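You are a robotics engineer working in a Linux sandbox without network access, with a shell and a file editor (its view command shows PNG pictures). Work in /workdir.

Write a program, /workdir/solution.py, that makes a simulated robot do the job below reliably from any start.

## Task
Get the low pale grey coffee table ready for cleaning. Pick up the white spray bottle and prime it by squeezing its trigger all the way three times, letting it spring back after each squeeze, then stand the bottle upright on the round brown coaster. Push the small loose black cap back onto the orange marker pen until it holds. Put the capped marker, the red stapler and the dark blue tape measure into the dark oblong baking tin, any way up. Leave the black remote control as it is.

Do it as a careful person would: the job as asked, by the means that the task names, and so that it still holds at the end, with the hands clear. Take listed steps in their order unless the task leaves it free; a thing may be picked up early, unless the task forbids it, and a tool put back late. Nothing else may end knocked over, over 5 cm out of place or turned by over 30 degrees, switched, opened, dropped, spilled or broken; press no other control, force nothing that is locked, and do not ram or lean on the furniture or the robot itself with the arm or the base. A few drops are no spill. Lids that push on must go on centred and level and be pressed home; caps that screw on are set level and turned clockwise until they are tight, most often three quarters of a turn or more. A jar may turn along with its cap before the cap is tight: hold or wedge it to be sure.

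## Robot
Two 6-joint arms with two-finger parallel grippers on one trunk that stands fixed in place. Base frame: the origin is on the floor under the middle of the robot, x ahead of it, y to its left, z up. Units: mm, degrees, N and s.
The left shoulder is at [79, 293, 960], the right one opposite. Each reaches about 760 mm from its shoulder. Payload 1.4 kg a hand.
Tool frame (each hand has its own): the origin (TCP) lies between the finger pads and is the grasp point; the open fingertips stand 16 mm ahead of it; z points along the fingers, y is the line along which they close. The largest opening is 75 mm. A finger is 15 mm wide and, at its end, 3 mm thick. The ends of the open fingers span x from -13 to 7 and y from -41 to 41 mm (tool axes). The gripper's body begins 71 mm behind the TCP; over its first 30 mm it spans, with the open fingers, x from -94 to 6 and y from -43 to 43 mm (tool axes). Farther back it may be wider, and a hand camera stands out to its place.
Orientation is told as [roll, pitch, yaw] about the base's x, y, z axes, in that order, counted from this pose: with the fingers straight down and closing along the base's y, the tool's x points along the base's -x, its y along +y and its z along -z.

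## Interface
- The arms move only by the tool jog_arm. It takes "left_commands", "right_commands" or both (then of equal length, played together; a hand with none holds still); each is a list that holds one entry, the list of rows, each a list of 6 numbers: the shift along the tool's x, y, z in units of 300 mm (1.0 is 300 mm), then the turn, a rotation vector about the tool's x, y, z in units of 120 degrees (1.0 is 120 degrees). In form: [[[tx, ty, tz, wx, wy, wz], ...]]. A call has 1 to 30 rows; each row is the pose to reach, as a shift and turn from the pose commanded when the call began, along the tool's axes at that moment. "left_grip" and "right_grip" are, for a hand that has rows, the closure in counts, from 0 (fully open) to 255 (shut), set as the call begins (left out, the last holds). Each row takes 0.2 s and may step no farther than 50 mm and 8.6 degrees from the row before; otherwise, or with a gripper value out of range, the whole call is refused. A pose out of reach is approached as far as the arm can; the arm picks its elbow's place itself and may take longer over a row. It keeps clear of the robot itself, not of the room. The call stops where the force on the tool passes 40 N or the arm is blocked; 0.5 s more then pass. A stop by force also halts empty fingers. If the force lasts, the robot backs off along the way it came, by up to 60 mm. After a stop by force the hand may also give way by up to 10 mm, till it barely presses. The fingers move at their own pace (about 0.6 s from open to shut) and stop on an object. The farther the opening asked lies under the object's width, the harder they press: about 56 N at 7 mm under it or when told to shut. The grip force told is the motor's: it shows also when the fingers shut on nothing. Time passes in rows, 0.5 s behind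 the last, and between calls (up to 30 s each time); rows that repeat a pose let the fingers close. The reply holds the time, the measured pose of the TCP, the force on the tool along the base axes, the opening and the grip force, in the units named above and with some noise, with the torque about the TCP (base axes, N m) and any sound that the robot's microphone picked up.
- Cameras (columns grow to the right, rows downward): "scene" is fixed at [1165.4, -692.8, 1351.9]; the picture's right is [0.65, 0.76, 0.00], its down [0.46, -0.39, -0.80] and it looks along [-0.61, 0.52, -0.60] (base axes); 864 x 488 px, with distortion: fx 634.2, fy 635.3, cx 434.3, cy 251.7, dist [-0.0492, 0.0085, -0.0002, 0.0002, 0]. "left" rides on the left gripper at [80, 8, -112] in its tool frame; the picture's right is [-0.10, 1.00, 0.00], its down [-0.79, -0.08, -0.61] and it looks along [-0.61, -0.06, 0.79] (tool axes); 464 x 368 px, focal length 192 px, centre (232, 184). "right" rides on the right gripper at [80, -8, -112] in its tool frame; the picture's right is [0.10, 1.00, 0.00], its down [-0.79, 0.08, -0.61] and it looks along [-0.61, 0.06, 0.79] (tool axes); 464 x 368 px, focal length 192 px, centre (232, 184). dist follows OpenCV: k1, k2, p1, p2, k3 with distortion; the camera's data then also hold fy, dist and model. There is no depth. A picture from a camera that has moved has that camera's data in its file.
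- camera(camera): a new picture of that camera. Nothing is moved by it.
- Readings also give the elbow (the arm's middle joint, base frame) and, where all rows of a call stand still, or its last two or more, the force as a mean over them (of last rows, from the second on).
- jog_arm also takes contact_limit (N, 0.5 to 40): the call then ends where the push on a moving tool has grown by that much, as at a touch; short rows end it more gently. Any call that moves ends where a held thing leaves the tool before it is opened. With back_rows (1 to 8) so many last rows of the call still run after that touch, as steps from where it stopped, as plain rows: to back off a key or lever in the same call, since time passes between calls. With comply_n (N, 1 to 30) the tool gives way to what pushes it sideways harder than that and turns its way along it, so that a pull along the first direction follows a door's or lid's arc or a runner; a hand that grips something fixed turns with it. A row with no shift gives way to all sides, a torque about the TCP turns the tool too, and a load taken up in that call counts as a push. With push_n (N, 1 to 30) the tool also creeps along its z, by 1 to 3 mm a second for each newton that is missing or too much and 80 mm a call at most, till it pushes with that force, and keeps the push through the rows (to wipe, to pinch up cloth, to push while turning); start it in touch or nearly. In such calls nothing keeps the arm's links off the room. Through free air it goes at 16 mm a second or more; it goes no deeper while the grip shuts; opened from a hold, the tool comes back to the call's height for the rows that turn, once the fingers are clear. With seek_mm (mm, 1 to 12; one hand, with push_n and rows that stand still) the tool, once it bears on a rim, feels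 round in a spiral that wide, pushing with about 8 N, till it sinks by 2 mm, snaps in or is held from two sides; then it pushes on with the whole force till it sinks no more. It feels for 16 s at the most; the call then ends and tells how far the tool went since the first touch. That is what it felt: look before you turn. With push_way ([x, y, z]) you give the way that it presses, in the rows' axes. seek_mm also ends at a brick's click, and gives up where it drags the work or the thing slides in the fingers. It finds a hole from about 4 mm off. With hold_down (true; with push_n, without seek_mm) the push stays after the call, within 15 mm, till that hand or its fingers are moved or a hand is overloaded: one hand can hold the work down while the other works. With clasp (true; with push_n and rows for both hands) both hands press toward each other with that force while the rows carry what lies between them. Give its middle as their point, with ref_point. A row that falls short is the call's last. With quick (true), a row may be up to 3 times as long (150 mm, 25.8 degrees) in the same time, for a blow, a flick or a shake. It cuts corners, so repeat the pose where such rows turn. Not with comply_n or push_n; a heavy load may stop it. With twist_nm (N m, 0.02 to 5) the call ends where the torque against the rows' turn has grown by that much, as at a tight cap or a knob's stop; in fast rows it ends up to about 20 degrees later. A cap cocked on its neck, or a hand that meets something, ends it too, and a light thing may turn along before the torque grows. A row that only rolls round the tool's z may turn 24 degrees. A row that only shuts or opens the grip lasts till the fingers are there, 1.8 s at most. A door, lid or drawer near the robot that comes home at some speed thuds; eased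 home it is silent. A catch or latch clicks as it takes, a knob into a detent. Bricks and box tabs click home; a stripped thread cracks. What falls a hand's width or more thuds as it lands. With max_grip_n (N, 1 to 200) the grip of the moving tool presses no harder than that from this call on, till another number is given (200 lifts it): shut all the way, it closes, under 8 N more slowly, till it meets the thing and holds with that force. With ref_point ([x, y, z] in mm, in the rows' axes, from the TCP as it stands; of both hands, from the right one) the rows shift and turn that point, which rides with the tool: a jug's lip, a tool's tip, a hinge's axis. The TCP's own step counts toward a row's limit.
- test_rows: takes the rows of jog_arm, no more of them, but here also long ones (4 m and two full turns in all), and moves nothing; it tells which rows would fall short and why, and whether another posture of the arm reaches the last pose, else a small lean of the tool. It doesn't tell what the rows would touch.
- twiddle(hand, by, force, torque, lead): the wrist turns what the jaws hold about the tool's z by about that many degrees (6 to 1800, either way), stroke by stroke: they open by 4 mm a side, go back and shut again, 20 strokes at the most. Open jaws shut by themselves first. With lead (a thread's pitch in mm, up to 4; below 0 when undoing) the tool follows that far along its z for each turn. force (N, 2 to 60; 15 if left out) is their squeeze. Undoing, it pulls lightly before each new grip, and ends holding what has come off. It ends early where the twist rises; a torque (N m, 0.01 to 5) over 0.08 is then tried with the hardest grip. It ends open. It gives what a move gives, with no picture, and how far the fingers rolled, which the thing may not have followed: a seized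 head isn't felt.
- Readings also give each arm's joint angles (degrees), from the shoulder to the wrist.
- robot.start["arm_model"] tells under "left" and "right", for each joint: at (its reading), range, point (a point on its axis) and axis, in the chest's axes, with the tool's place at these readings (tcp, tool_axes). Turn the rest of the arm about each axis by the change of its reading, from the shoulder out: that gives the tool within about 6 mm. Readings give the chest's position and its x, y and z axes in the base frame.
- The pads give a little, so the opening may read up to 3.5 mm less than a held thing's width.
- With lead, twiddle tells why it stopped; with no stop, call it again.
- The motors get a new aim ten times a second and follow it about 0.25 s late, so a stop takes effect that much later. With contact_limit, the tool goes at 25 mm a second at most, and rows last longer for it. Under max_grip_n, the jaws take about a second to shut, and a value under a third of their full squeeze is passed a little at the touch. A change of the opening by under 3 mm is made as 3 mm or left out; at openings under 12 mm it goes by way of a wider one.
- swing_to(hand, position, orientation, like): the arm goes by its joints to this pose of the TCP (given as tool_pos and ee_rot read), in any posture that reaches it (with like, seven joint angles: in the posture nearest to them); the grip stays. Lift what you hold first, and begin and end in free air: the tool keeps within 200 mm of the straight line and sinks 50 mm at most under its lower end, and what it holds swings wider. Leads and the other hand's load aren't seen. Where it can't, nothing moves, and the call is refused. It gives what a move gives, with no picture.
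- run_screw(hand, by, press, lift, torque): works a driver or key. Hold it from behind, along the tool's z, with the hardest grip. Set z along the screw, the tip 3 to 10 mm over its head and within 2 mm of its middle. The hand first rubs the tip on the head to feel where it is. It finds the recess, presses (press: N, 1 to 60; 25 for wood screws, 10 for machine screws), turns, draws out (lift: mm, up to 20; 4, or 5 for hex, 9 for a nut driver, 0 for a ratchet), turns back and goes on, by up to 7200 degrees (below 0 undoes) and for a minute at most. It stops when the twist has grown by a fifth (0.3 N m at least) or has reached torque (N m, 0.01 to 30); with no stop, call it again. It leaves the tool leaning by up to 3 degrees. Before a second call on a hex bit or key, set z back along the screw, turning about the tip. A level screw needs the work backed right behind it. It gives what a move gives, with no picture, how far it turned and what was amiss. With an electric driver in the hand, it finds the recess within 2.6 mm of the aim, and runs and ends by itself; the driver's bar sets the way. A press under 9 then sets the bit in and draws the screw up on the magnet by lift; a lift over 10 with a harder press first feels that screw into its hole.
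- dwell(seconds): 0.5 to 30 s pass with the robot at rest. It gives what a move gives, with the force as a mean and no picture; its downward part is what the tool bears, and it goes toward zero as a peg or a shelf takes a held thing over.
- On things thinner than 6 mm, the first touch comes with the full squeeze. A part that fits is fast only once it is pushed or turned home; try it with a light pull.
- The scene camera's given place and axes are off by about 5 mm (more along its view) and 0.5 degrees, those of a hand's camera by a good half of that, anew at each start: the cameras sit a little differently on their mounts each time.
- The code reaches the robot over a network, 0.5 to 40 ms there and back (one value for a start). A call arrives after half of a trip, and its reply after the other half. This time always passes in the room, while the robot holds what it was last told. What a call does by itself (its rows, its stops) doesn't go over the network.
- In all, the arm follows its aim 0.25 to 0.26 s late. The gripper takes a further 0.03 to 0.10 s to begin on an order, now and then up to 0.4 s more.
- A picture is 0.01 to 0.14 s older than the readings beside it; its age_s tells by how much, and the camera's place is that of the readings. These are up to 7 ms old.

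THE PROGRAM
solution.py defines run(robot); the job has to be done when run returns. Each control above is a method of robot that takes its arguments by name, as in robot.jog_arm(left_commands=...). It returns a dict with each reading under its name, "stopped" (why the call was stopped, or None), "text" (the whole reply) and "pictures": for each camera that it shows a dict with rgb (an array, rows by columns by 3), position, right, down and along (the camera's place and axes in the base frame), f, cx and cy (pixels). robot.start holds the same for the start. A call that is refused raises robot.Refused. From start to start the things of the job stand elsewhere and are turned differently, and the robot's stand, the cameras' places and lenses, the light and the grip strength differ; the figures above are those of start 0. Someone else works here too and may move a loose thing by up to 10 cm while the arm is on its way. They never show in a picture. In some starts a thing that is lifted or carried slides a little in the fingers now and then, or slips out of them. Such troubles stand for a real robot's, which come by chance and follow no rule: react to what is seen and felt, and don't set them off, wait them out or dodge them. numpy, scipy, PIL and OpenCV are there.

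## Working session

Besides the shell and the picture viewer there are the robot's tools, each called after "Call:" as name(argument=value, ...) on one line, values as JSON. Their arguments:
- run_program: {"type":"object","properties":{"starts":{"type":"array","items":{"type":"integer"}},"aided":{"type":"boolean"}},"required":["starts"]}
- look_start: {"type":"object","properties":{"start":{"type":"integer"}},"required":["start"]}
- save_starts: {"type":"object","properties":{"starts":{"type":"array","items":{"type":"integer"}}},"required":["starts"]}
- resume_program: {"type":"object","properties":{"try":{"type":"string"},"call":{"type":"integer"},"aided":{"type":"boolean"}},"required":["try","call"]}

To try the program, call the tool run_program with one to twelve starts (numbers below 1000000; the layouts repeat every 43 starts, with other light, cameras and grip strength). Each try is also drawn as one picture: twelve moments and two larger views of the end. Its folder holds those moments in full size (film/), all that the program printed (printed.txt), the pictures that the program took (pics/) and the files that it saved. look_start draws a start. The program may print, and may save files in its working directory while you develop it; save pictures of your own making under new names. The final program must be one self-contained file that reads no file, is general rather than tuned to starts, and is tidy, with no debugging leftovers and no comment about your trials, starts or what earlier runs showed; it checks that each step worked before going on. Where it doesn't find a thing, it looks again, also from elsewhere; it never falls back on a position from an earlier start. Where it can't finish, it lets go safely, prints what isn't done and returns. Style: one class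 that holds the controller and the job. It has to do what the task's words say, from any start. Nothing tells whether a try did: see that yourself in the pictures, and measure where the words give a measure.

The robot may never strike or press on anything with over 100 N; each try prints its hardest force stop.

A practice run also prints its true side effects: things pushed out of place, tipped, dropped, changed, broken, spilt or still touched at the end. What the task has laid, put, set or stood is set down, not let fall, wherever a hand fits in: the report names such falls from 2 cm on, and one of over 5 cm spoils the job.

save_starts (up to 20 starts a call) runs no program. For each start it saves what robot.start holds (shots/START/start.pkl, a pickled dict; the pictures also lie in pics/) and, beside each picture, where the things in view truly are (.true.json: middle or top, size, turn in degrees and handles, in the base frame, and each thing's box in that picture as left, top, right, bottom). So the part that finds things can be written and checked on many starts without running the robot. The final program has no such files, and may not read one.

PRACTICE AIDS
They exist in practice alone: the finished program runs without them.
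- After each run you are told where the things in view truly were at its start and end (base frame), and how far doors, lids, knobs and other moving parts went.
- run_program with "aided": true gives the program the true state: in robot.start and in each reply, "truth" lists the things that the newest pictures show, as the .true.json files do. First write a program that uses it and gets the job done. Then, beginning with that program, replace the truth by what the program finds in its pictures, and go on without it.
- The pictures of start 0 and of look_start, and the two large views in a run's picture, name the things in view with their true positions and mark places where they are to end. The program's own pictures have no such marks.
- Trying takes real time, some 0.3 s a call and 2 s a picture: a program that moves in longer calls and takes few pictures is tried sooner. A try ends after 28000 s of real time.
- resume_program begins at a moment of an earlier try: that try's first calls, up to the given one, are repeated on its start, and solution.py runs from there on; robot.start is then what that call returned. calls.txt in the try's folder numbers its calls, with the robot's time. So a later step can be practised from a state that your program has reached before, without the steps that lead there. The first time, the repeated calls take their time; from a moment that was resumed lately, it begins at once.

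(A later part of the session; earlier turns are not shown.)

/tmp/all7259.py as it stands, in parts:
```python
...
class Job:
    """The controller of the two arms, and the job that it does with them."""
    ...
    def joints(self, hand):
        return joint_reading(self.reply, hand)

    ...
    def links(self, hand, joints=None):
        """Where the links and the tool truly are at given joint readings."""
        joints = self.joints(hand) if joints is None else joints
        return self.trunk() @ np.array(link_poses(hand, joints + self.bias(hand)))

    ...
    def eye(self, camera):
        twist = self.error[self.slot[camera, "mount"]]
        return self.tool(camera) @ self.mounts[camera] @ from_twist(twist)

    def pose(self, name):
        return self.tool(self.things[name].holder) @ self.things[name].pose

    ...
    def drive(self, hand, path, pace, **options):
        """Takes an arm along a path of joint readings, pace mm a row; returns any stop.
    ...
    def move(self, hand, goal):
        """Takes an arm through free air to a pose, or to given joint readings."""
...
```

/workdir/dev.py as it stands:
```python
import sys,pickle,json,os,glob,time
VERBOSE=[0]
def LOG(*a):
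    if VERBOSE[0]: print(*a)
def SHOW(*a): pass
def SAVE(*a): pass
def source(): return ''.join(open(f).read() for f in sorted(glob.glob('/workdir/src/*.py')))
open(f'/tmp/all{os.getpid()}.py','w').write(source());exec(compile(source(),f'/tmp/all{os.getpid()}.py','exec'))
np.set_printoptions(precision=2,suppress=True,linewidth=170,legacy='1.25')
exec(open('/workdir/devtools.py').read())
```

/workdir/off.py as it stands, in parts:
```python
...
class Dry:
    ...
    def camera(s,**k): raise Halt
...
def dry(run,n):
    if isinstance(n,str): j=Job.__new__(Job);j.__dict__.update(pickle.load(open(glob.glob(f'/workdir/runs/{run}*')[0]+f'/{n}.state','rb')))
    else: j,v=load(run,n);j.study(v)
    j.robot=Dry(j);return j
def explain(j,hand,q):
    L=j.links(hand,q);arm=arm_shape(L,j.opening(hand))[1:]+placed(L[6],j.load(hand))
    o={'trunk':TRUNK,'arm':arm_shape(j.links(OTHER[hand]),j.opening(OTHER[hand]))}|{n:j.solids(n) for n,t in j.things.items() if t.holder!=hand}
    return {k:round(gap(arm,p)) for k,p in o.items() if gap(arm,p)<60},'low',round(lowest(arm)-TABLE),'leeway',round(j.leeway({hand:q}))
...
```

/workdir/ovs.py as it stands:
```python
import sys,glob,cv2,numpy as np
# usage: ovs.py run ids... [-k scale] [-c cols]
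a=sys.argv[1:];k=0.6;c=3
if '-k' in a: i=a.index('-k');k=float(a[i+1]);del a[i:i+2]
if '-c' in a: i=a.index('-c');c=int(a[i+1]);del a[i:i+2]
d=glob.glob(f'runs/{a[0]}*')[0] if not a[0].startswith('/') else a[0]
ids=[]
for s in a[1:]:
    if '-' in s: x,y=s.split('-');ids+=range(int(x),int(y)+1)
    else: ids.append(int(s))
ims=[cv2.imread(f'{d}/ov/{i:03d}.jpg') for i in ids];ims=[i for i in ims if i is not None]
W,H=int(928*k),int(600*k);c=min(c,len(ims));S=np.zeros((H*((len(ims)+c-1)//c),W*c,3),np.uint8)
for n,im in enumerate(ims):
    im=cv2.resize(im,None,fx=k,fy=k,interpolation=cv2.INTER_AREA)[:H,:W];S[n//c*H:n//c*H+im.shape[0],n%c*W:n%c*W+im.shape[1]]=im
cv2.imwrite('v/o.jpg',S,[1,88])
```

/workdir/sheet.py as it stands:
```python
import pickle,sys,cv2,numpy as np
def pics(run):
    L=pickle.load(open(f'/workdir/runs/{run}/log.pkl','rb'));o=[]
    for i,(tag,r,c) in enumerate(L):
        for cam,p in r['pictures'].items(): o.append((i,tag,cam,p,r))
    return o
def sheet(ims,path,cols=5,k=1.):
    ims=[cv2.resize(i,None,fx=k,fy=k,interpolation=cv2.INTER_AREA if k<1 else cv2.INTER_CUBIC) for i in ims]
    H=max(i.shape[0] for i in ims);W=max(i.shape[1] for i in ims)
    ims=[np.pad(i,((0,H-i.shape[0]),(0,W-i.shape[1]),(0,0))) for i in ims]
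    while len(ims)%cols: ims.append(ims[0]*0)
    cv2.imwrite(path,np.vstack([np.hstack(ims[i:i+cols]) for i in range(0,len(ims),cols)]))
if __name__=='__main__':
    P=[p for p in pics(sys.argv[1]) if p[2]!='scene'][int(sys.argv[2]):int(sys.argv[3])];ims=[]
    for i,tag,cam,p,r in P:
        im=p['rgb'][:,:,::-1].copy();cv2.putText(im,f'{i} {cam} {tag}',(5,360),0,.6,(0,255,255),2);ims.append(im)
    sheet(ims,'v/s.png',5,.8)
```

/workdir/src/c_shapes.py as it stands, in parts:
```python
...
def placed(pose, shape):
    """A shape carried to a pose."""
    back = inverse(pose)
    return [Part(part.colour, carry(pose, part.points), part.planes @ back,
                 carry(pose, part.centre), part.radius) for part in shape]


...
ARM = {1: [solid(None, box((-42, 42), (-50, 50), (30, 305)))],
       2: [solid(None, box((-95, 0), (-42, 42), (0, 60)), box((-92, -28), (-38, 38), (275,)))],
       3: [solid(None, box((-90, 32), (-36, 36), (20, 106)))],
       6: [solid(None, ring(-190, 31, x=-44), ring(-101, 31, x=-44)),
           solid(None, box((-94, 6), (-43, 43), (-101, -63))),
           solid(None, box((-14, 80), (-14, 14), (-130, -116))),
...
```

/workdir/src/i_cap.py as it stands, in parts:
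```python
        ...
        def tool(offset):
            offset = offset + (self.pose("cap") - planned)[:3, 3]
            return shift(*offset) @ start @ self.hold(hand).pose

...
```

```bash
cd /workdir; grep -n "PIC 7[0-9]\|PIC 6[89]" runs/051_start865/log.txt | cut -c1-330; python ovs.py 051_start865 70 71 72 73 74 75 76 77 -k 0.7 -c 3; python - <<'E'
import json
for l in open('/workdir/runs/051_start865/drive.txt'):
    d=json.loads(l)
    if 200<d[-1]<256: print(d[0],d[1],[round(x) for x in d[2]],[round(x) for x in d[3]],[round(x,1) for x in d[4]],[round(x,1) for x in d[5]],d[-1])
E
```

```text
1719: 200.1 PIC 68 left
1737: 203.1 PIC 69 left
1757: 209.5 PIC 70 left
1783: 209.5 PIC 71 scene
1784: 209.5 PIC 72 left
1798: 226.5 PIC 73 right
1813: 228.3 PIC 74 right
1832: 236.0 PIC 75 right
1861: 247.3 PIC 76 scene
1862: 247.3 PIC 77 left
1885: 253.3 PIC 78 scene
1886: 253.3 PIC 79 right
left None [30, 20, 115, 24, 0, 0] [-43, 84, 72, 9, -13, -40] [-43.2, 84.9, 72.6, 8.9, -13.3, -40.7] [-43.2, 84.2, 73.4, 8.9, -13.0, -40.6] 200.1
left None [-43, 84, 73, 9, -13, -41] [-42, 93, 61, 11, -13, -39] [-41.4, 94.1, 60.2, 11.6, -13.2, -39.0] [-41.5, 93.5, 60.4, 11.4, -13.0, -39.0] 202.0
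left None [-42, 94, 60, 11, -13, -39] [-42, 94, 61, 11, -13, -39] [-41.8, 94.1, 61.0, 11.1, -12.6, -39.6] [-41.7, 93.5, 60.7, 11.2, -12.7, -39.5] 203.1
left None [-42, 94, 61, 11, -13, -40] [-41, 99, 53, 13, -13, -39] [-40.9, 99.5, 52.7, 13.8, -12.6, -38.7] [-41.0, 99.2, 52.4, 13.7, -12.7, -38.7] 204.7
left None [-41, 99, 52, 14, -13, -39] [-41, 104, 45, 16, -13, -38] [-40.6, 104.9, 44.8, 16.3, -12.5, -38.3] [-40.7, 104.2, 45.2, 15.8, -12.7, -38.3] 206.4
left pen [-41, 104, 45, 16, -13, -38] [-41, 98, 53, 14, -13, -38] [-40.5, 96.8, 53.4, 14.4, -12.5, -38.2] [-40.6, 97.7, 53.1, 14.7, -12.7, -38.3] 209.5
left pen [-41, 98, 53, 15, -13, -38] [-37, 90, 52, 23, -12, -35] [-37.4, 90.4, 52.4, 23.3, -11.7, -35.3] [-37.4, 89.3, 52.8, 22.9, -11.9, -35.2] 218.3
right None [-30, 19, 116, 25, 0, 0] [21, 91, 135, -68, -42, -59] [21.0, 91.8, 135.2, -68.6, -42.0, -59.3] [20.2, 91.5, 135.2, -68.2, -41.9, -59.5] 226.5
right None [20, 92, 135, -68, -42, -60] [30, 97, 129, -74, -39, -50] [30.1, 97.3, 128.6, -73.9, -38.7, -49.5] [30.0, 96.7, 128.8, -73.3, -39.0, -49.4] 228.3
right None [30, 97, 129, -73, -39, -49] [34, 100, 124, -76, -37, -44] [34.5, 100.4, 124.1, -76.6, -36.3, -43.7] [34.6, 100.0, 124.4, -76.3, -36.2, -43.7] 230.0
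right None [35, 100, 124, -76, -36, -44] [34, 100, 124, -76, -37, -44] [33.9, 99.4, 124.1, -76.5, -37.1, -43.7] [34.1, 99.9, 124.3, -76.2, -36.6, -43.7] 231.3
right None [34, 100, 124, -76, -37, -44] [38, 102, 120, -77, -35, -40] [37.6, 102.5, 120.2, -77.0, -34.9, -40.0] [37.5, 102.4, 120.3, -76.6, -35.3, -40.1] 233.2
right cap [38, 102, 120, -77, -35, -40] [37, 97, 126, -77, -35, -40] [37.4, 96.5, 126.2, -77.9, -35.1, -40.2] [37.2, 97.0, 126.0, -77.2, -35.4, -40.3] 236.0
right cap [37, 97, 126, -77, -35, -40] [-10, 79, 103, -42, -27, -29] [-10.2, 78.2, 103.0, -42.7, -27.0, -28.5] [-10.0, 78.7, 103.8, -43.2, -27.2, -29.0] 242.7
left pen [-37, 90, 53, 23, -12, -35] [-44, 78, 54, 46, 56, -9] [-43.9, 78.9, 53.5, 45.9, 56.1, -8.7] [-43.7, 78.3, 53.8, 46.0, 55.4, -8.9] 247.3
right cap [-10, 79, 104, -43, -27, -29] [-17, 88, 71, 63, -52, 10] [-17.5, 88.6, 70.0, 62.9, -52.7, 10.5] [-17.3, 88.0, 70.7, 61.8, -51.9, 10.7] 253.3
```

View /workdir/v/o.jpg

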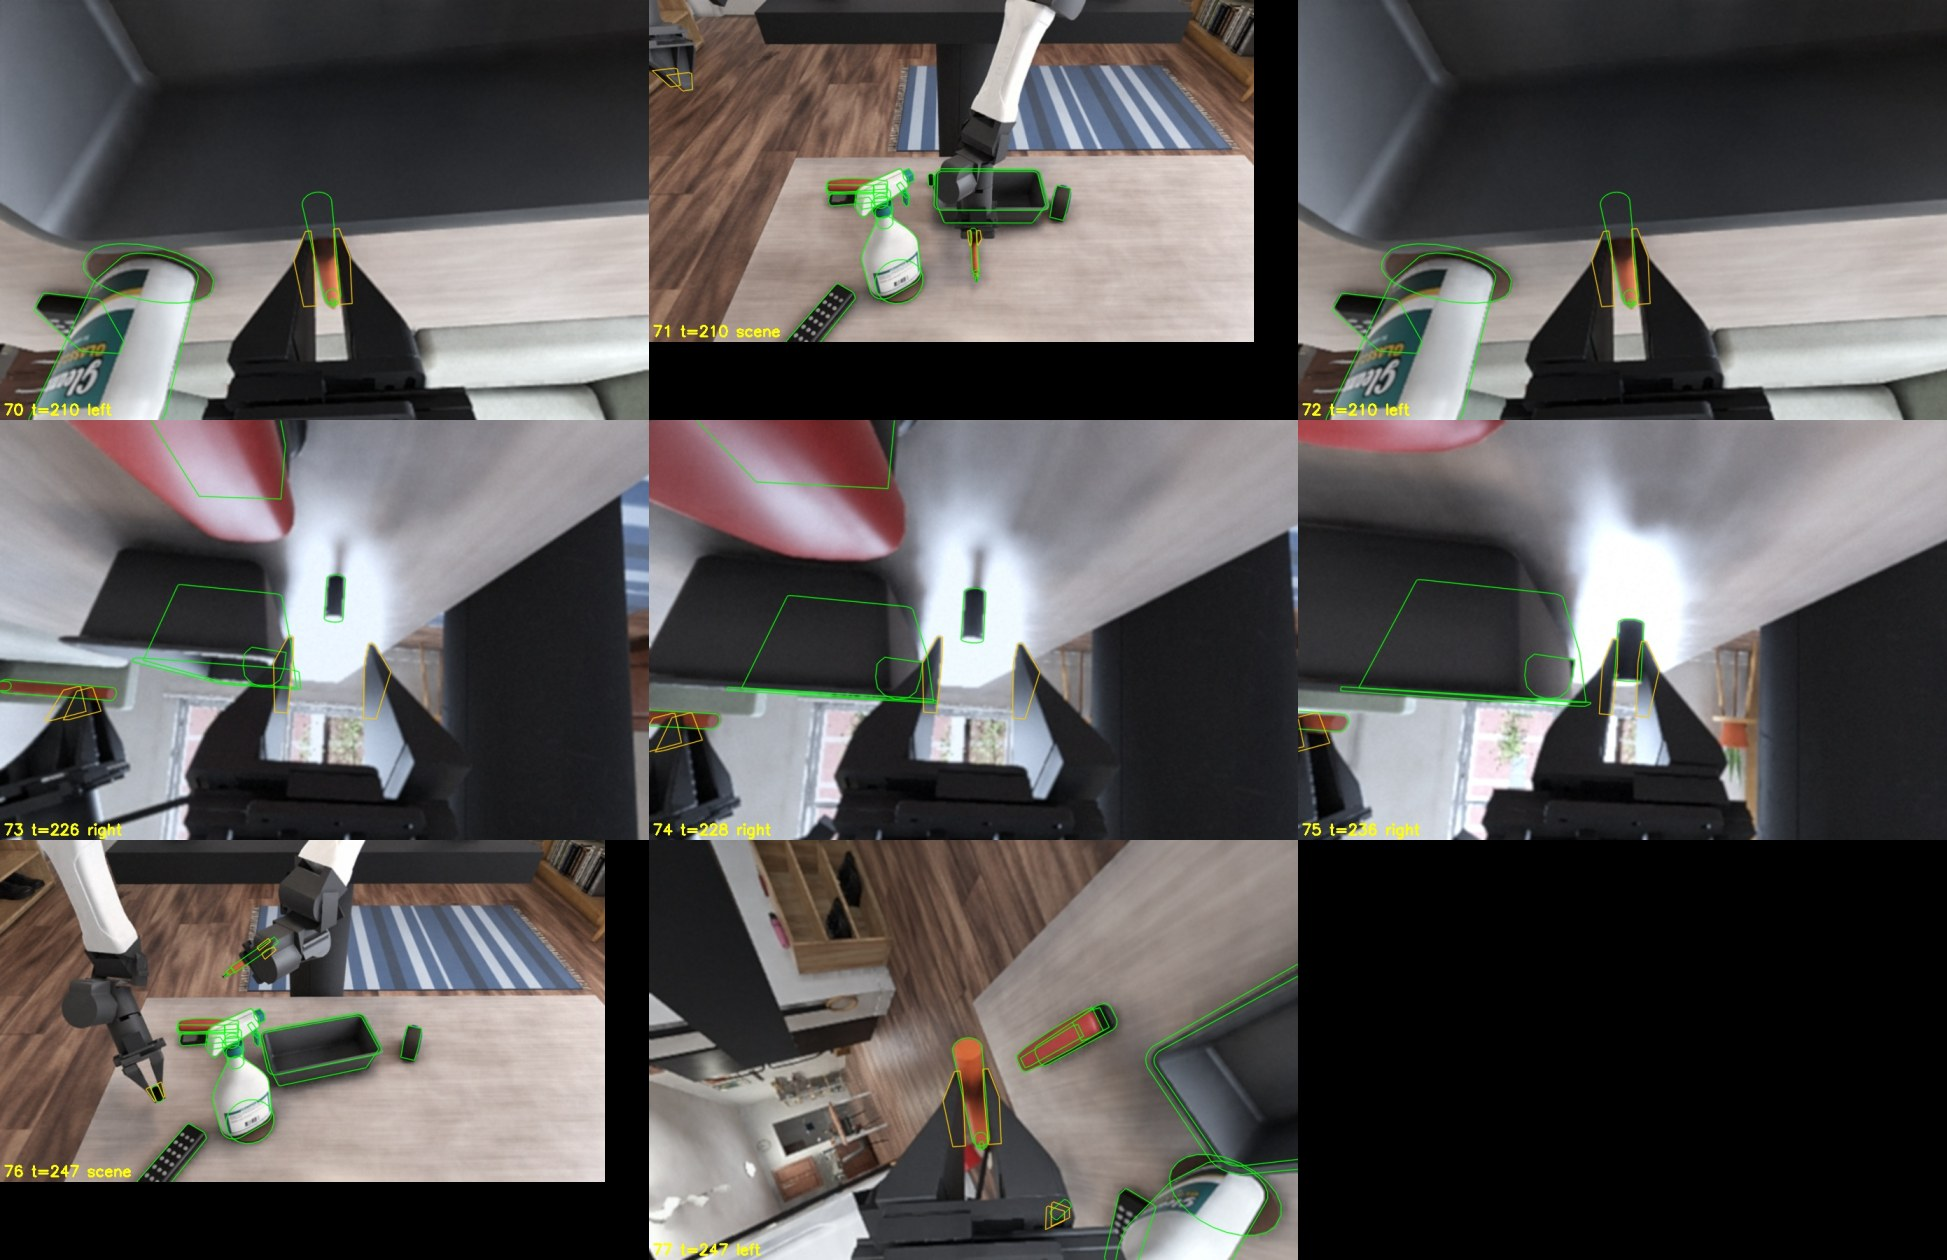

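```bash
cd /workdir; cat src/j_tin.py; grep -n "TIN_WALLS\|\"tin\"" src/*.py | grep -v "^src/j_tin"; sed -n 1,140p src/g_handling.py
```

```text
    # The tin.

    def packer(self, name, corner):
        """A function that finds the cost and the pose of laying a thing in the tin."""
        costs, poses = berths(name, self.rest(name), corner)
        poses, obstacles = self.pose("tin") @ poses, self.obstacles(name, *SIDE)
        free = [i for i, pose in enumerate(poses) if gap(self.solids(name, pose), obstacles, 1) > 0]
        costs, poses = costs[free], poses[free]
        return lambda hand, grip, most: self.lays(hand, grip, name, costs, poses, most, "tin")

    def packing_cost(self, name, corner):
        """What it costs to get a thing into its slot, if need be with a change of grip."""
        def purpose(*way):
            return packer(*way)[0]

        packer, rest = self.packer(name, corner), self.rest(name)
        ways = [(grip.cost + purpose(hand, grip, 0), hand, grip) for hand in SIDE
                for grip in grips(name, rest) if grip.opening == min(grip.width + 28, 75)]
        easiest = cheapest(ways, lambda *way: purpose(*way, 20) - purpose(*way, 0), 24, 3)[0]
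        if name not in self.things or easiest == np.inf:
            return easiest
        holder = self.things[name].holder
        direct = (purpose(holder, self.hold(holder), 20) if holder
                  else self.taker(name, rest, purpose)(self.pose(name), 0)[0])
        return np.clip(direct, easiest, easiest + 3)

    def choose_corner(self, name):
        """The mirror image of the slots that suits the hands; None if a thing can't go there."""
        names = [other for other in SLOTS if other not in self.packed]
        corners = list(itertools.product((1, -1), repeat=2))
        costs = np.array([[self.packing_cost(other, corner) for other in names]
                          for corner in corners])
        LOG('corners', np.round(costs,1).tolist())  #DEV
        best = np.minimum(costs, 30).sum(axis=1).argmin()
        return corners[best] if costs[best, names.index(name)] < np.inf else None

    def is_over_tin(self, name):
        x, y = (inverse(self.pose("tin")) @ self.pose(name))[:2, 3]
        return abs(x) < 112 and abs(y) < 54

    def stow(self, name):
        if name in self.packed:
            return
        if name == "marker" and "pen" in self.things:
            raise RuntimeError("the pen has no cap on")
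        self.locate("tin")
        try:
            self.locate(name)
        except RuntimeError:
            # What fell over the tin and shows nowhere else lies in it.
            if name not in self.things or not self.is_over_tin(name):
                raise
        if self.things[name].holder or not self.is_over_tin(name):
            in_vain = f"no good way to hold the {name}" in self.troubles
            corner = None if in_vain else self.choose_corner(name)
            packer = self.packer(name, corner)
            hand = self.fetch(name, lambda *way: packer(*way)[0])
            cost, pose = self.packer(name, corner)(hand, self.hold(hand), 60)
            if cost == np.inf:
                raise RuntimeError("the tin is out of reach")
            self.lay(hand, inverse(self.pose("tin")) @ pose, "tin")
            self.look(hand)
        if not self.is_over_tin(name):
            raise RuntimeError(f"the {name} isn't in the tin")
        self.packed[name] = inverse(self.pose("tin")) @ self.pose(name)
        del self.things[name]

src/c_shapes.py:73:    "tin": [solid("dark", ring(0, 104.6, 44.7, 6), ring(67.5, 119.1, 58.6, 12)),
src/c_shapes.py:109:TIN_WALLS = ([solid(None, side * box((-105, 105), (43, 45), (0,)),
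src/c_shapes.py:116:EDGES = {"tin": [solid("dark", ring(69, 119, 59, 12), ring(69.5, 119, 59, 12))]}
src/c_shapes.py:118:SYMMETRY = {"tin": 180, "remote": 180, "coaster": 5}
src/c_shapes.py:119:ROUGHNESS = {"tin": 1.2, "tape": 1.0, "stapler": 0.8, "remote": 0.7, "pen": 0.25, "cap": 0.25,
src/cc_grips.py:119:             if gap(placed(pose, SHAPES[name]), TIN_WALLS, 1) > 0]
src/e_belief.py:3:PLAIN_THINGS = ("bottle", "stapler", "pen", "coaster", "tin")
src/e_belief.py:5:SURE_ENOUGH = {"cap": 0.82, "tin": 0.68, "tape": 0.68}
src/e_belief.py:13:DESCENTS = {None: (25, 12), "coaster": (25, 12), "tin": (85, 26)}
src/e_belief.py:176:        poses.update({other: self.pose("tin") @ pose for other, pose in self.packed.items()})
src/e_belief.py:195:        if name == "tin" and unit(eye[:3, 3] - carry(pose, 69 * Z))[2] < 0.3:
src/e_belief.py:209:        if fit and fit.shown > (0.35 if name == "tin" else 0.6):
src/e_belief.py:259:        if name == "tin" and not self.things[name].lost:
src/f_motion.py:15:        return placed(pose, TIN_WALLS if name == "tin" else SHAPES[name])
src/f_motion.py:26:            parts += self.solids(name, self.pose("tin") @ pose)
src/f_motion.py:351:            clear = self.clear_view(view, "tin")
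src/g_handling.py:40:        tin = placed(self.pose("tin"), SHAPES["tin"]) if "tin" in self.things else []
src/g_handling.py:88:        if "tin" in self.things:
src/g_handling.py:89:            others += placed(self.pose("tin"), SHAPES["tin"])
    # Planning. A purpose is a function that tells what it costs to do a step with
    # a hand and a grip, after checking so many ways of doing it against the
    # obstacles (with 0, by reach alone). What can't be done costs infinitely much.

    def rest(self, name):
        """The way a thing rests on the table, or did when it was taken."""
        if name not in self.things:
            return 0
        holder = self.things[name].holder
        return self.arms[holder].rest if holder else way_of_resting(name, self.pose(name))

    def reach(self, hand, poses):
        """What it costs an arm to work at each of some poses, and to draw back or rise from it."""
        poses = np.reshape(poses, (-1, 4, 4))
        postures = [self.readings_for(hand, near)
                    for near in (poses, poses @ shift(z=-STAND_OFF), shift(z=25) @ poses)]
        strains = sum(strain(hand, joints) for joints in postures)
        return 0.7 * strains + self.distrust(hand, *postures)

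    def distrust(self, hand, *postures):
        """A cost for work that takes an arm near postures in which it had a mishap."""
        ways = [np.nan_to_num(np.min([travel(near, joints) for near in postures], axis=0))
                for joints in self.arms[hand].mishaps]
        return sum(2 * np.exp(-(way / 130) ** 2) + 4 * np.exp(-(way / 40) ** 2) for way in ways)

    def crowding(self, hand, pose, opening, obstacles, load=(), rise=0):
        """What it costs to work at a pose as near to the obstacles as it is. The hand
        also has to draw back from there, and to rise by some way with its load."""
        stops = [(pose, load), *((pose @ shift(z=-STAND_OFF * share), ()) for share in (1, 0.5)),
                 *((shift(z=height) @ pose, load) for height in range(rise, 10, -40))]
        room = np.inf
        for near, carried in stops:
            joints = self.solve(hand, near, 2)
            if joints is None:
                return np.inf
            room = min(room, self.room(hand, joints, opening, obstacles, carried, 16),
                       gap(arm_shape(link_poses(hand, joints), opening)[1:], TRUNK, 24) - 8)
            if room <= 0:
                return np.inf
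        tin = placed(self.pose("tin"), SHAPES["tin"]) if "tin" in self.things else []
        camera_in_tin = gap(placed(pose, ARM[6][3:]), tin, 5) < 5
        return 4 * ramp(room, 16, 0) ** 2 + 6 * camera_in_tin

    def taker(self, name, rest, purpose, *without):
        """A function that finds the best way (cost, hand, grip) to take a thing at a pose."""
        obstacles, known = self.obstacles(name, *SIDE, *without), {}

        def serves(hand, grip, most):
            key = hand, grip.pose.tobytes(), most
            if key not in known:
                known[key] = purpose(hand, grip, most)
            return known[key]

        def best(pose, most=400):
            def judge(hand, grip):
                straight = np.allclose(grip.pose, grip.entry)
                swept = [] if straight else self.solids(name, inverse(grip.pose))
                cost = self.crowding(hand, pose @ grip.entry, grip.opening, obstacles, swept)
                if cost == np.inf:
                    return cost
                return cost + serves(hand, grip, 20) - serves(hand, grip, 0)

            options = [(cost + grip.cost + serves(hand, grip, 0), hand, grip)
                       for hand, arm in self.arms.items() if arm.held in (None, name)
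                       for cost, grip in zip(self.reach(hand, pose @ entries), grips(name, rest))
                       if cost < np.inf and (grip.firm or purpose is any_grip)]
            return cheapest(options, judge, most)

        entries = np.reshape([grip.entry for grip in grips(name, rest)], (-1, 4, 4))
        return best

    def lays(self, hand, grip, name, costs, poses, most, base=None):
        """The cheapest of some poses to lay a thing at: the cost and the pose."""
        costs = costs + self.reach(hand, poses @ grip.pose)
        obstacles = most and self.obstacles(name, *SIDE, base if base == "coaster" else name)
        load = most and self.solids(name, inverse(grip.pose))
        return cheapest(zip(costs, poses), lambda pose: self.crowding(
            hand, pose @ grip.pose, grip.width + RELEASE, obstacles, load, DESCENTS[base][0]),
            most, most // 5 + 1)[:2]

    def best_take(self, name, purpose, *without):
        """The best way (cost, hand, grip) to take a thing where it is, with some others gone."""
        return self.taker(name, self.rest(name), purpose, *without)(self.pose(name))

    def spots(self, name, rest, kept_free=()):
        """Poses on the table where a thing has room."""
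        others = self.obstacles(name, *SIDE) + list(kept_free)
        if "tin" in self.things:
            others += placed(self.pose("tin"), SHAPES["tin"])
        grid = box(np.arange(200, 720, 25), np.arange(-480, 481, 25), (0,))
        grid = grid[self.outlying(grid[:, :2]) < 10]
        yaws = [0] if (name, rest) == ("cap", 0) else range(0, 360, 20)
        poses = [shift(*place) @ turn(Z, yaw) @ RESTS[name][rest] for place in grid for yaw in yaws]
        poses = [poses[i] for i in self.random.permutation(len(poses))[:3000]]
        free = [pose for pose in poses if gap(self.solids(name, pose), others, 25) >= 25]
        return np.reshape(free, (-1, 4, 4))

    def relayer(self, name, purpose):
        """A function that finds the cost and the pose of laying a thing on the
        table so that a hand can then take it for a purpose."""
        here, rest = self.pose(name), self.rest(name)
        taker, spots = self.taker(name, rest, purpose), self.spots(name, rest)
        costs = np.array([taker(pose, 0)[0] + apart(pose, here)[0] / 200 for pose in spots])
        costs, spots = costs[costs < np.inf], spots[costs < np.inf]
        retake = functools.cache(lambda i: taker(spots[i], 20)[0])

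        def best(hand, grip, most):
            def judge(i, pose):
                return retake(i) + self.lays(hand, grip, name, 0, pose[None], 1)[0]

            options = zip(costs + self.reach(hand, spots @ grip.pose), itertools.count(), spots)
            cost, _, pose = cheapest(options, judge, 5 * most, most // 5 + 1)
            return cost, pose

        return best

    # Taking and laying down.

    def hold(self, hand):
        """The grip that a hand has on its load."""
        arm = self.arms[hand]
        return Grip(inverse(self.things[arm.held].pose), None, arm.width, 0, 0, True)

    def confirm(self, camera, name):
        """Looks at a thing; raises unless it and its neighbours are about where they were."""
        before = {other: self.pose(other) for other, thing in self.things.items() if not thing.lost}
        if name not in self.look(camera) or any(self.things[other].lost for other in before):
            self.look("scene")
        for other, pose in {name: self.pose(name), **before}.items():
            distance, angle = apart(pose, self.pose(other))
            near = apart(self.pose(name), self.pose(other))[0] < 250
            missing = f"the {other} was not where it had been"
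            matters = other == name or (near and self.troubles.count(missing) < 2)
            if self.things[other].lost and matters:
                if other == name and missing in self.troubles:
                    self.lose(name)
                raise RuntimeError(missing)
            if (distance > 25 and near) or (other == name and angle > 15):
                self.wait(2.5)
                self.look(camera)
```

```bash
cd /workdir; cat > t_865.py <<'E'
from off import *
j=dry('051_start865',72)
print('now',j.joints('left').round(), explain(j,'left',j.joints('left')))
old=Job.drive
def drive(s,hand,path,pace,**k):
    print('drive',hand,len(path))
    for q in path[::max(1,len(path)//25)]: 
        L=s.links(hand,q);print(q.round(),L[6][:3,3].round(),explain(s,hand,q))
    return old(s,hand,path,pace,**k)
Job.drive=drive
j.move('left',np.array([-37,90,52,23,-12,-35.]))
E
timeout 200 python t_865.py; sed -n 1757,1800p runs/051_start865/log.txt | cut -c1-220
```

```text
now [-41.  98.  53.  15. -13. -38.] ({'tin': 30, 'bottle': 33}, 'low', 24, 'leeway', 60)
drive left 47
[-41.  98.  53.  15. -13. -38.] [439.  -2. 496.] ({'tin': 30, 'bottle': 33}, 'low', 24, 'leeway', 60)
[-39.  97.  53.  15. -13. -38.] [452.   3. 503.] ({'tin': 41, 'bottle': 26}, 'low', 31, 'leeway', 60)
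[-38.  96.  53.  15. -13. -38.] [465.  10. 510.] ({'tin': 52, 'bottle': 31}, 'low', 38, 'leeway', 60)
[-36.  96.  52.  15. -13. -37.] [478.  16. 517.] ({'tin': 58, 'bottle': 46}, 'low', 44, 'leeway', 60)
[-35.  95.  52.  16. -13. -37.] [490.  23. 524.] ({}, 'low', 51, 'leeway', 60)
[-33.  94.  52.  16. -13. -36.] [503.  31. 531.] ({}, 'low', 58, 'leeway', 60)
[-32.  93.  52.  16. -13. -36.] [515.  39. 539.] ({}, 'low', 65, 'leeway', 60)
[-30.  93.  51.  17. -14. -36.] [527.  48. 546.] ({}, 'low', 72, 'leeway', 60)
[-29.  92.  51.  17. -14. -35.] [538.  57. 554.] ({}, 'low', 80, 'leeway', 60)
[-27.  91.  51.  17. -14. -35.] [550.  66. 561.] ({}, 'low', 87, 'leeway', 60)
[-26.  90.  50.  17. -14. -35.] [561.  77. 569.] ({}, 'low', 94, 'leeway', 60)
[-25.  90.  50.  18. -14. -34.] [572.  87. 577.] ({}, 'low', 102, 'leeway', 60)
[-23.  89.  50.  18. -14. -34.] [582.  98. 584.] ({}, 'low', 109, 'leeway', 60)
[-22.  88.  50.  18. -14. -33.] [592. 110. 592.] ({}, 'low', 117, 'leeway', 60)
[-20.  87.  49.  18. -14. -33.] [602. 122. 600.] ({}, 'low', 125, 'leeway', 60)
[-19.  87.  49.  19. -15. -33.] [611. 134. 608.] ({}, 'low', 132, 'leeway', 60)
[-17.  86.  49.  19. -15. -32.] [620. 147. 616.] ({}, 'low', 140, 'leeway', 60)
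[-16.  85.  49.  19. -15. -32.] [628. 160. 625.] ({}, 'low', 148, 'leeway', 60)
[-14.  85.  48.  19. -15. -32.] [636. 173. 633.] ({}, 'low', 156, 'leeway', 60)
[-13.  84.  48.  20. -15. -31.] [644. 187. 641.] ({}, 'low', 164, 'leeway', 60)
[-11.  83.  48.  20. -15. -31.] [651. 201. 649.] ({}, 'low', 172, 'leeway', 60)
[-10.  82.  48.  20. -15. -30.] [658. 216. 658.] ({}, 'low', 180, 'leeway', 60)
[ -8.  82.  47.  20. -15. -30.] [664. 231. 666.] ({}, 'low', 189, 'leeway', 60)
[ -7.  81.  47.  21. -16. -30.] [670. 246. 675.] ({}, 'low', 197, 'leeway', 60)
[ -5.  80.  47.  21. -16. -29.] [675. 261. 683.] ({}, 'low', 205, 'leeway', 60)
[ -4.  79.  47.  21. -16. -29.] [679. 277. 692.] ({}, 'low', 214, 'leeway', 60)
[ -6.  80.  47.  21. -16. -29.] [674. 260. 685.] ({}, 'low', 207, 'leeway', 60)
[ -7.  80.  47.  21. -16. -29.] [669. 244. 678.] ({}, 'low', 200, 'leeway', 60)
[ -9.  81.  47.  21. -15. -30.] [663. 227. 672.] ({}, 'low', 194, 'leeway', 60)
[-10.  81.  48.  22. -15. -30.] [656. 211. 665.] ({}, 'low', 187, 'leeway', 60)
[-12.  82.  48.  22. -15. -30.] [649. 196. 658.] ({}, 'low', 181, 'leeway', 60)
[-13.  82.  48.  22. -15. -31.] [642. 180. 651.] ({}, 'low', 175, 'leeway', 60)
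[-15.  83.  48.  22. -15. -31.] [634. 165. 645.] ({}, 'low', 169, 'leeway', 60)
[-17.  83.  49.  22. -14. -31.] [625. 151. 638.] ({}, 'low', 162, 'leeway', 60)
[-18.  84.  49.  22. -14. -32.] [616. 137. 632.] ({}, 'low', 156, 'leeway', 60)
[-20.  84.  49.  22. -14. -32.] [607. 123. 626.] ({}, 'low', 150, 'leeway', 60)
[-21.  85.  49.  22. -14. -32.] [597. 110. 619.] ({}, 'low', 144, 'leeway', 60)
[-23.  85.  50.  22. -14. -32.] [587.  97. 613.] ({}, 'low', 138, 'leeway', 60)
[-24.  86.  50.  22. -13. -33.] [576.  84. 607.] ({}, 'low', 132, 'leeway', 60)
[-26.  86.  50.  22. -13. -33.] [565.  73. 601.] ({}, 'low', 127, 'leeway', 60)
[-28.  87.  50.  22. -13. -33.] [554.  61. 595.] ({}, 'low', 121, 'leeway', 60)
[-29.  87.  51.  23. -13. -34.] [542.  50. 589.] ({}, 'low', 115, 'leeway', 60)
[-31.  88.  51.  23. -13. -34.] [530.  40. 583.] ({}, 'low', 110, 'leeway', 60)
[-32.  88.  51.  23. -13. -34.] [518.  30. 577.] ({}, 'low', 104, 'leeway', 60)
[-34.  89.  51.  23. -12. -34.] [506.  20. 571.] ({}, 'low', 99, 'leeway', 60)
[-35.  89.  52.  23. -12. -35.] [493.  11. 565.] ({'bottle': 54}, 'low', 93, 'leeway', 60)
[-37.  90.  52.  23. -12. -35.] [480.   3. 560.] ({'bottle': 38}, 'low', 88, 'leeway', 60)
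 209.5 PIC 70 left
 209.5 match scene tin (1.0, 0.36, 0.1)
 209.5 match scene coaster (0.94, 0.37, 0.0)
 209.5 match scene bottle (0.96, 1.0, 0.2)
 209.5 match scene stapler (0.89, 0.5, 0.0)
 209.5 match scene pen (0.98, 0.58, 0.0)
 209.5 match scene tape (0.6, 1.0, 0.1)
 209.5 match scene remote (0.82, 0.61, 0.1)
 209.5 match scene cap None
 209.5 match scene cap None
 209.5 nib 0.13 0.35
 209.5 match left tin None
 209.5 match left coaster (0.83, 0.26, 0.4)
 209.5 match left bottle None
 209.5 match left stapler None
 209.5 match left pen (1.0, 0.21, 0.3)
 209.5 match left tape None
 209.5 match left remote (0.79, 0.37, 0.1)
 209.5 match left cap None
 209.5 match left tin None
 209.5 match left coaster (0.82, 0.24, 0.3)
 209.5 match left bottle None
 209.5 match left stapler None
 209.5 match left pen (1.0, 0.21, 0.3)
 209.5 match left tape None
 209.5 match left cap None
 209.5 PIC 71 scene
 209.5 PIC 72 left
 209.5 ready cap 4.16
 226.5 match right coaster None
 226.5 match right bottle None
 226.5 match right stapler None
 226.5 match right pen (0.96, 0.62, 1.1)
 226.5 match right tape None
 226.5 match right remote None
 226.5 match right cap (0.6, 1.0, 0.4)
 226.5 match right coaster None
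 226.5 match right bottle None
 226.5 match right stapler None
 226.5 match right tape None
 226.5 match right remote None
 226.5 PIC 73 right
 228.3 glide right 3.0 0.7
 228.3 match right coaster None
```

```bash
cd /workdir; cat > t_865b.py <<'E'
from off import *
j=dry('051_start865',72)
T=j.tool('left');print('tin',j.pose('tin')[:3,3].round(), 'cam', j.eye('left')[:3,3].round(), 'tool z', T[:3,2].round(2))
for p in placed(T,ARM[6]): print(p.points.min(0).round(),p.points.max(0).round())
print('pen',j.pose('pen')[:3,3].round(),j.pose('pen')[:3,2].round(2))
E
timeout 200 python t_865b.py; cat src/b_arm.py | sed -n 1,97p
cat > solution.py <<'E'
def run(robot):
    reply = robot.camera(camera="scene")
    for thing in reply.get("truth", []):
        print(thing)
    print({k: v for k, v in reply.items() if "tool_pos" in k or "force" in k})
E
```

```text
tin [323.  39. 453.] cam [322.   7. 570.] tool z [ 0.34  0.   -0.94]
[387. -34. 595.] [475.  28. 700.]
[399. -46. 553.] [507.  41. 623.]
[320. -17. 578.] [413.  12. 623.]
[295. -24. 564.] [332.  20. 597.]
pen [474.  -2. 483.] [ 1.   -0.01  0.  ]
# The arms. Joints: base yaw, shoulder, elbow and wrist pitch, wrist yaw, roll.

SIDE = {"left": 1, "right": -1}
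OTHER = {"left": "right", "right": "left"}
LINKS = [((0, 0, 0), 2), ((20, 0, 0), 1), ((0, 0, 264), 1),
         ((-60, 0, 245), 1), ((0, 0, 74), 0), ((0, 0, 0), 2)]
WRIST_TO_TCP = np.array([44, 0, 166.3])
LOWEST = np.array([-110, -84, 23, -85, -83, -115])
HIGHEST = np.array([110, 119, 165, 85, 83, 115])
STIFFNESS = np.array([80, 80, 80, 10, 10, 10]) * 1000 * RAD  # N mm a degree
MOST_SAG = np.array([1, 4, 4, 12, 8, 3])
FINGERS_DOWN = turn(Y, 180)


def arm_base(hand):
    return np.array([60, 300 * SIDE[hand], 960.0])


def farness(pose):
    """How far a place on the table is from the nearer arm."""
    return min(np.linalg.norm((pose[:3, 3] - arm_base(hand))[:2]) for hand in SIDE)


def link_poses(hand, joints):
    """The poses of the six links, and last of the tool, for one or many postures."""
    poses = [shift(*arm_base(hand))]
    for (offset, axis), angle in zip(LINKS, joints.T):
        poses.append(poses[-1] @ shift(*offset) @ turn((X, Y, Z)[axis], angle))
    return poses[1:] + [poses[-1] @ shift(*WRIST_TO_TCP)]


def tool_at(hand, joints):
    return link_poses(hand, joints)[-1]


def joints_for(hand, tool):
    """The elbow-up joint angles for one or many tool poses; NaN where it is too far."""
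    x, y, z = (tool[..., :3, 3] - tool[..., :3, :3] @ WRIST_TO_TCP - arm_base(hand)).T
    yaw = np.arctan2(y, x)
    ahead = np.cos(yaw) * tool[..., 0, :3].T + np.sin(yaw) * tool[..., 1, :3].T
    aside = np.cos(yaw) * tool[..., 1, :3].T - np.sin(yaw) * tool[..., 0, :3].T
    pitch = np.arctan2(ahead[2], tool[..., 2, 2])
    out, up = np.hypot(x, y) - 20 - 74 * np.sin(pitch), z - 74 * np.cos(pitch)
    upper, fore = 264, np.hypot(60, 245)
    cosine = (out**2 + up**2 - upper**2 - fore**2) / (2 * upper * fore)
    bend = np.arccos(np.where(abs(cosine) > 1, np.nan, cosine))
    shoulder = np.arctan2(out, up) - np.arctan2(fore * np.sin(bend), upper + fore * cosine)
    elbow = bend + np.arctan2(60, 245)
    return wrap(np.array([yaw, shoulder, elbow, pitch - shoulder - elbow,
                          np.arcsin(np.clip(-aside[2], -1, 1)),
                          np.arctan2(aside[0], aside[1])]).T / RAD)


def yielding(links, point, force):
    """How many degrees the soft joints give under a force at a point."""
    torques = [np.sum(np.cross(point - link[..., :3, 3], force) * link[..., :3, axis], axis=-1)
               for link, (_, axis) in zip(links, LINKS)]
    return np.array(torques).T / STIFFNESS


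def friction(links):
    """How many degrees the joints trail their command; the more, the farther the arm is out."""
    out = np.linalg.norm((links[5] - links[0])[:2, 3]) / 400
    growth = np.array([0, 0.47, 0.37, 0.36, 0, 0])
    return np.maximum([0.14, 0.27, -0.14, -0.2, 0.27, 0.2] + out * growth, 0.05)


def aimed(point, yaw, tilt, roll=0):
    """A tool pose whose fingers are raised by a tilt from straight down toward a yaw."""
    return shift(*point) @ turn(Z, yaw) @ turn(Y, 180 - tilt) @ turn(Z, roll)


def parked(hand):
    """The joints of an arm that waits, high up and out at its side."""
    return np.array([30 * SIDE[hand], 20, 115, 25, 0, 0])


def travel(a, b):
    """Roughly how far the hand goes between two sets of joint angles."""
    return np.linalg.norm((a - b) * [7, 8, 6, 4, 3, 1.5], axis=-1)


def strain(hand, joints):
    """How awkward postures are: 0 while no joint is near its end, infinite at an end.

    A nearly straight elbow follows its commands badly, and a low one may meet the trunk.
    """
    yaw, shoulder = joints[..., 0] * RAD, joints[..., 1] * RAD
    ahead = (20 + 264 * np.sin(shoulder)) * np.cos(np.minimum(SIDE[hand] * yaw, 0))
    elbow = np.maximum((ahead - 150) / 2, 88 - joints[..., 1])
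    spare = np.concatenate([np.minimum(joints - LOWEST, HIGHEST - joints), elbow[..., None]],
                           axis=-1)
    costs = ramp(spare, 20, 0) ** 2
    costs[..., 2] += 3 * ramp(joints[..., 2], 52, 23) ** 2
    return np.where(spare > 2, costs, np.inf).sum(axis=-1)
```

Call:
resume_program(try="051_start865", call=164, aided=true)

```text
start 865: the program ran to its end; ended at 215 s after 1 calls; force stops 0; side effects: marker is still touched; picture: runs/052_start865/film.png
truly, at the start (base frame, mm): spray bottle middle [520.0, -4.0, 587.0], turned -70.0 degrees; spray bottle trigger middle [508.0, 31.0, 677.0], turned to -0.0 degrees (shut 0.0, open 20.0); coaster middle [511.0, -157.0, 455.0], turned -49.0 degrees; marker pen middle [348.0, -151.0, 459.0], turned 107.0 degrees; loaf tin middle [318.0, 40.0, 487.0], turned -91.0 degrees; stapler middle [279.0, -274.0, 468.0], turned 96.0 degrees; tape measure middle [325.0, 207.0, 485.0], turned 161.0 degrees; stapler arm middle [279.0, -273.0, 493.0], turned to -0.0 degrees (shut 0.0, open 9.0); remote control middle [606.0, -300.0, 461.0], turned 60.0 degrees; coffee table middle [416.0, 150.0, 225.0], turned 0.0 degrees; marker cap middle [231.0, -100.0, 467.0], turned 0.0 degrees
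truly, at the end (base frame, mm): spray bottle middle [508.0, -162.0, 593.0], turned -58.0 degrees; spray bottle trigger middle [489.0, -131.0, 683.0], turned to -0.0 degrees (shut 0.0, open 20.0); coaster middle [511.0, -157.0, 455.0], turned -49.0 degrees; marker pen middle [705.0, 293.0, 688.0], turned 45.0 degrees; loaf tin middle [318.0, 40.0, 487.0], turned -91.0 degrees; stapler middle [279.0, -274.0, 468.0], turned 96.0 degrees; tape measure middle [325.0, 207.0, 485.0], turned 161.0 degrees; coffee table middle [416.0, 150.0, 225.0], turned 0.0 degrees; stapler arm middle [279.0, -273.0, 493.0], turned to -0.0 degrees (shut 0.0, open 9.0)
truly, parts that move: spray bottle trigger turns from 0 (shut) to 20 (open) degrees: -0 at the start, -0 to 20 on the way, -0 at the end; stapler arm turns from 0 (shut) to 9 (open) degrees: -0 at the start, -0 to -0 on the way, -0 at the end
{'name': 'spray bottle', 'centre': [508.0, -162.0, 593.0], 'size': [111.0, 58.0, 270.0], 'yaw': -58.0, 'tilt': 0, 'foot_top_z': [458.0, 728.0]}
{'name': 'spray bottle trigger', 'centre': [489.0, -131.0, 683.0], 'handles': [[485.0, -125.0, 678.0]], 'moves': 'turns', 'axis': [-0.85, -0.53, 0.0], 'pivot': [491.0, -134.0, 706.0], 'now': -0.0, 'shut_open': [0.0, 20.0]}
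{'name': 'coaster', 'centre': [511.0, -157.0, 455.0], 'size': [96.0, 96.0, 6.0], 'yaw': -49.0, 'tilt': 0, 'foot_top_z': [452.0, 458.0]}
{'name': 'marker pen', 'centre': [705.0, 293.0, 688.0], 'size': [14.0, 14.0, 124.0], 'yaw': 45.0, 'tilt': 74, 'foot_top_z': [664.0, 712.0]}
{'name': 'loaf tin', 'centre': [318.0, 40.0, 487.0], 'size': [250.0, 130.0, 70.0], 'yaw': -91.0, 'tilt': 0, 'foot_top_z': [452.0, 522.0]}
{'name': 'stapler', 'centre': [279.0, -274.0, 468.0], 'size': [150.0, 38.0, 32.0], 'yaw': 96.0, 'tilt': 0, 'foot_top_z': [452.0, 484.0]}
{'name': 'tape measure', 'centre': [325.0, 207.0, 485.0], 'size': [72.0, 32.0, 67.0], 'yaw': 161.0, 'tilt': 1, 'foot_top_z': [452.0, 519.0]}
{'name': 'coffee table', 'centre': [416.0, 150.0, 225.0], 'size': [590.0, 1260.0, 454.0], 'yaw': 0.0, 'tilt': 0, 'foot_top_z': [-2.0, 452.0]}
{'name': 'stapler arm', 'centre': [279.0, -273.0, 493.0], 'handles': [[283.0, -314.0, 508.0]], 'moves': 'turns', 'axis': [0.99, 0.11, 0.0], 'pivot': [273.0, -215.0, 476.0], 'now': -0.0, 'shut_open': [0.0, 9.0]}
{}
```

```bash
cd /workdir; cat > solution.py <<'E'
def run(robot):
    robot.camera(camera="scene")
    print(robot.start["text"])
E
```

```text
(no output)
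```

Call:
resume_program(try="051_start865", call=168)

```text
start 865: the program ran to its end; ended at 222 s after 1 calls; force stops 0; side effects: marker is still touched; picture: runs/053_start865/film.png
truly, at the start (base frame, mm): spray bottle middle [520.0, -4.0, 587.0], turned -70.0 degrees; spray bottle trigger middle [508.0, 31.0, 677.0], turned to -0.0 degrees (shut 0.0, open 20.0); coaster middle [511.0, -157.0, 455.0], turned -49.0 degrees; marker pen middle [348.0, -151.0, 459.0], turned 107.0 degrees; loaf tin middle [318.0, 40.0, 487.0], turned -91.0 degrees; stapler middle [279.0, -274.0, 468.0], turned 96.0 degrees; tape measure middle [325.0, 207.0, 485.0], turned 161.0 degrees; stapler arm middle [279.0, -273.0, 493.0], turned to -0.0 degrees (shut 0.0, open 9.0); remote control middle [606.0, -300.0, 461.0], turned 60.0 degrees; coffee table middle [416.0, 150.0, 225.0], turned 0.0 degrees; marker cap middle [231.0, -100.0, 467.0], turned 0.0 degrees
truly, at the end (base frame, mm): spray bottle middle [508.0, -162.0, 593.0], turned -58.0 degrees; spray bottle trigger middle [489.0, -131.0, 683.0], turned to -0.0 degrees (shut 0.0, open 20.0); coaster middle [511.0, -157.0, 455.0], turned -49.0 degrees; marker pen middle [511.0, 2.0, 550.0], turned 92.0 degrees; loaf tin middle [318.0, 40.0, 487.0], turned -91.0 degrees; stapler middle [279.0, -274.0, 468.0], turned 96.0 degrees; tape measure middle [325.0, 207.0, 485.0], turned 161.0 degrees; coffee table middle [416.0, 150.0, 225.0], turned 0.0 degrees; marker cap middle [231.0, -100.0, 467.0], turned 0.0 degrees; stapler arm middle [279.0, -273.0, 493.0], turned to -0.0 degrees (shut 0.0, open 9.0); remote control middle [606.0, -300.0, 461.0], turned 60.0 degrees
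truly, parts that move: spray bottle trigger turns from 0 (shut) to 20 (open) degrees: -0 at the start, -0 to -0 on the way, -0 at the end; stapler arm turns from 0 (shut) to 9 (open) degrees: -0 at the start, -0 to -0 on the way, -0 at the end
every row is in reach
```

Call:
resume_program(try="051_start865", call=169)

```text
start 865: the program ran to its end; ended at 226 s after 1 calls; force stops 0; side effects: marker is still touched; picture: runs/054_start865/film.png
truly, at the start (base frame, mm): spray bottle middle [520.0, -4.0, 587.0], turned -70.0 degrees; spray bottle trigger middle [508.0, 31.0, 677.0], turned to -0.0 degrees (shut 0.0, open 20.0); coaster middle [511.0, -157.0, 455.0], turned -49.0 degrees; marker pen middle [348.0, -151.0, 459.0], turned 107.0 degrees; loaf tin middle [318.0, 40.0, 487.0], turned -91.0 degrees; stapler middle [279.0, -274.0, 468.0], turned 96.0 degrees; tape measure middle [325.0, 207.0, 485.0], turned 161.0 degrees; stapler arm middle [279.0, -273.0, 493.0], turned to -0.0 degrees (shut 0.0, open 9.0); remote control middle [606.0, -300.0, 461.0], turned 60.0 degrees; coffee table middle [416.0, 150.0, 225.0], turned 0.0 degrees; marker cap middle [231.0, -100.0, 467.0], turned 0.0 degrees
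truly, at the end (base frame, mm): spray bottle middle [508.0, -162.0, 593.0], turned -58.0 degrees; spray bottle trigger middle [489.0, -131.0, 683.0], turned to -0.0 degrees (shut 0.0, open 20.0); coaster middle [511.0, -157.0, 455.0], turned -49.0 degrees; marker pen middle [510.0, 2.0, 550.0], turned 92.0 degrees; loaf tin middle [332.0, -12.0, 487.0], turned -91.0 degrees; stapler middle [279.0, -274.0, 468.0], turned 96.0 degrees; tape measure middle [325.0, 207.0, 485.0], turned 161.0 degrees; marker cap middle [231.0, -100.0, 467.0], turned 0.0 degrees; stapler arm middle [279.0, -273.0, 493.0], turned to -0.0 degrees (shut 0.0, open 9.0); coffee table middle [416.0, 150.0, 225.0], turned 0.0 degrees; remote control middle [606.0, -300.0, 461.0], turned 60.0 degrees
truly, parts that move: spray bottle trigger turns from 0 (shut) to 20 (open) degrees: -0 at the start, -0 to -0 on the way, -0 at the end; stapler arm turns from 0 (shut) to 9 (open) degrees: -0 at the start, -0 to -0 on the way, -0 at the end
t: 226.5
left_tool_pos: [469.8, -1.9, 562.8]
left_ee_rot: [0.9, -18.9, -0.8]
left_wrist_force: [-2.0, 3.0, 3.2]
left_moment: [-0.04, 0.0, -0.03]
left_width: 12.6
left_grip_force: 52.7
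left_joint angles: [37.4, 89.4, 0.0, 52.8, 22.9, 101.9, 35.3]
left_elbow: [285.0, 127.2, 962.9]
right_tool_pos: [226.9, -150.6, 525.8]
right_ee_rot: [-0.1, -46.2, 88.0]
right_wrist_force: [1.2, -0.8, 0.6]
right_moment: [-0.07, 0.06, -0.07]
right_width: 41.6
right_grip_force: 0.0
right_joint angles: [20.2, 91.5, 0.0, 135.2, -68.2, 48.1, -59.5]
right_elbow: [325.9, -202.1, 953.0]
right joints allow a turn about the tool's z of: [200.0, -50.0]
chest position: [-0.0, 0.0, 960.0]
chest axes: [[1.0, 0.0, 0.0], [0.0, 1.0, 0.0], [0.0, 0.0, 1.0]]
```

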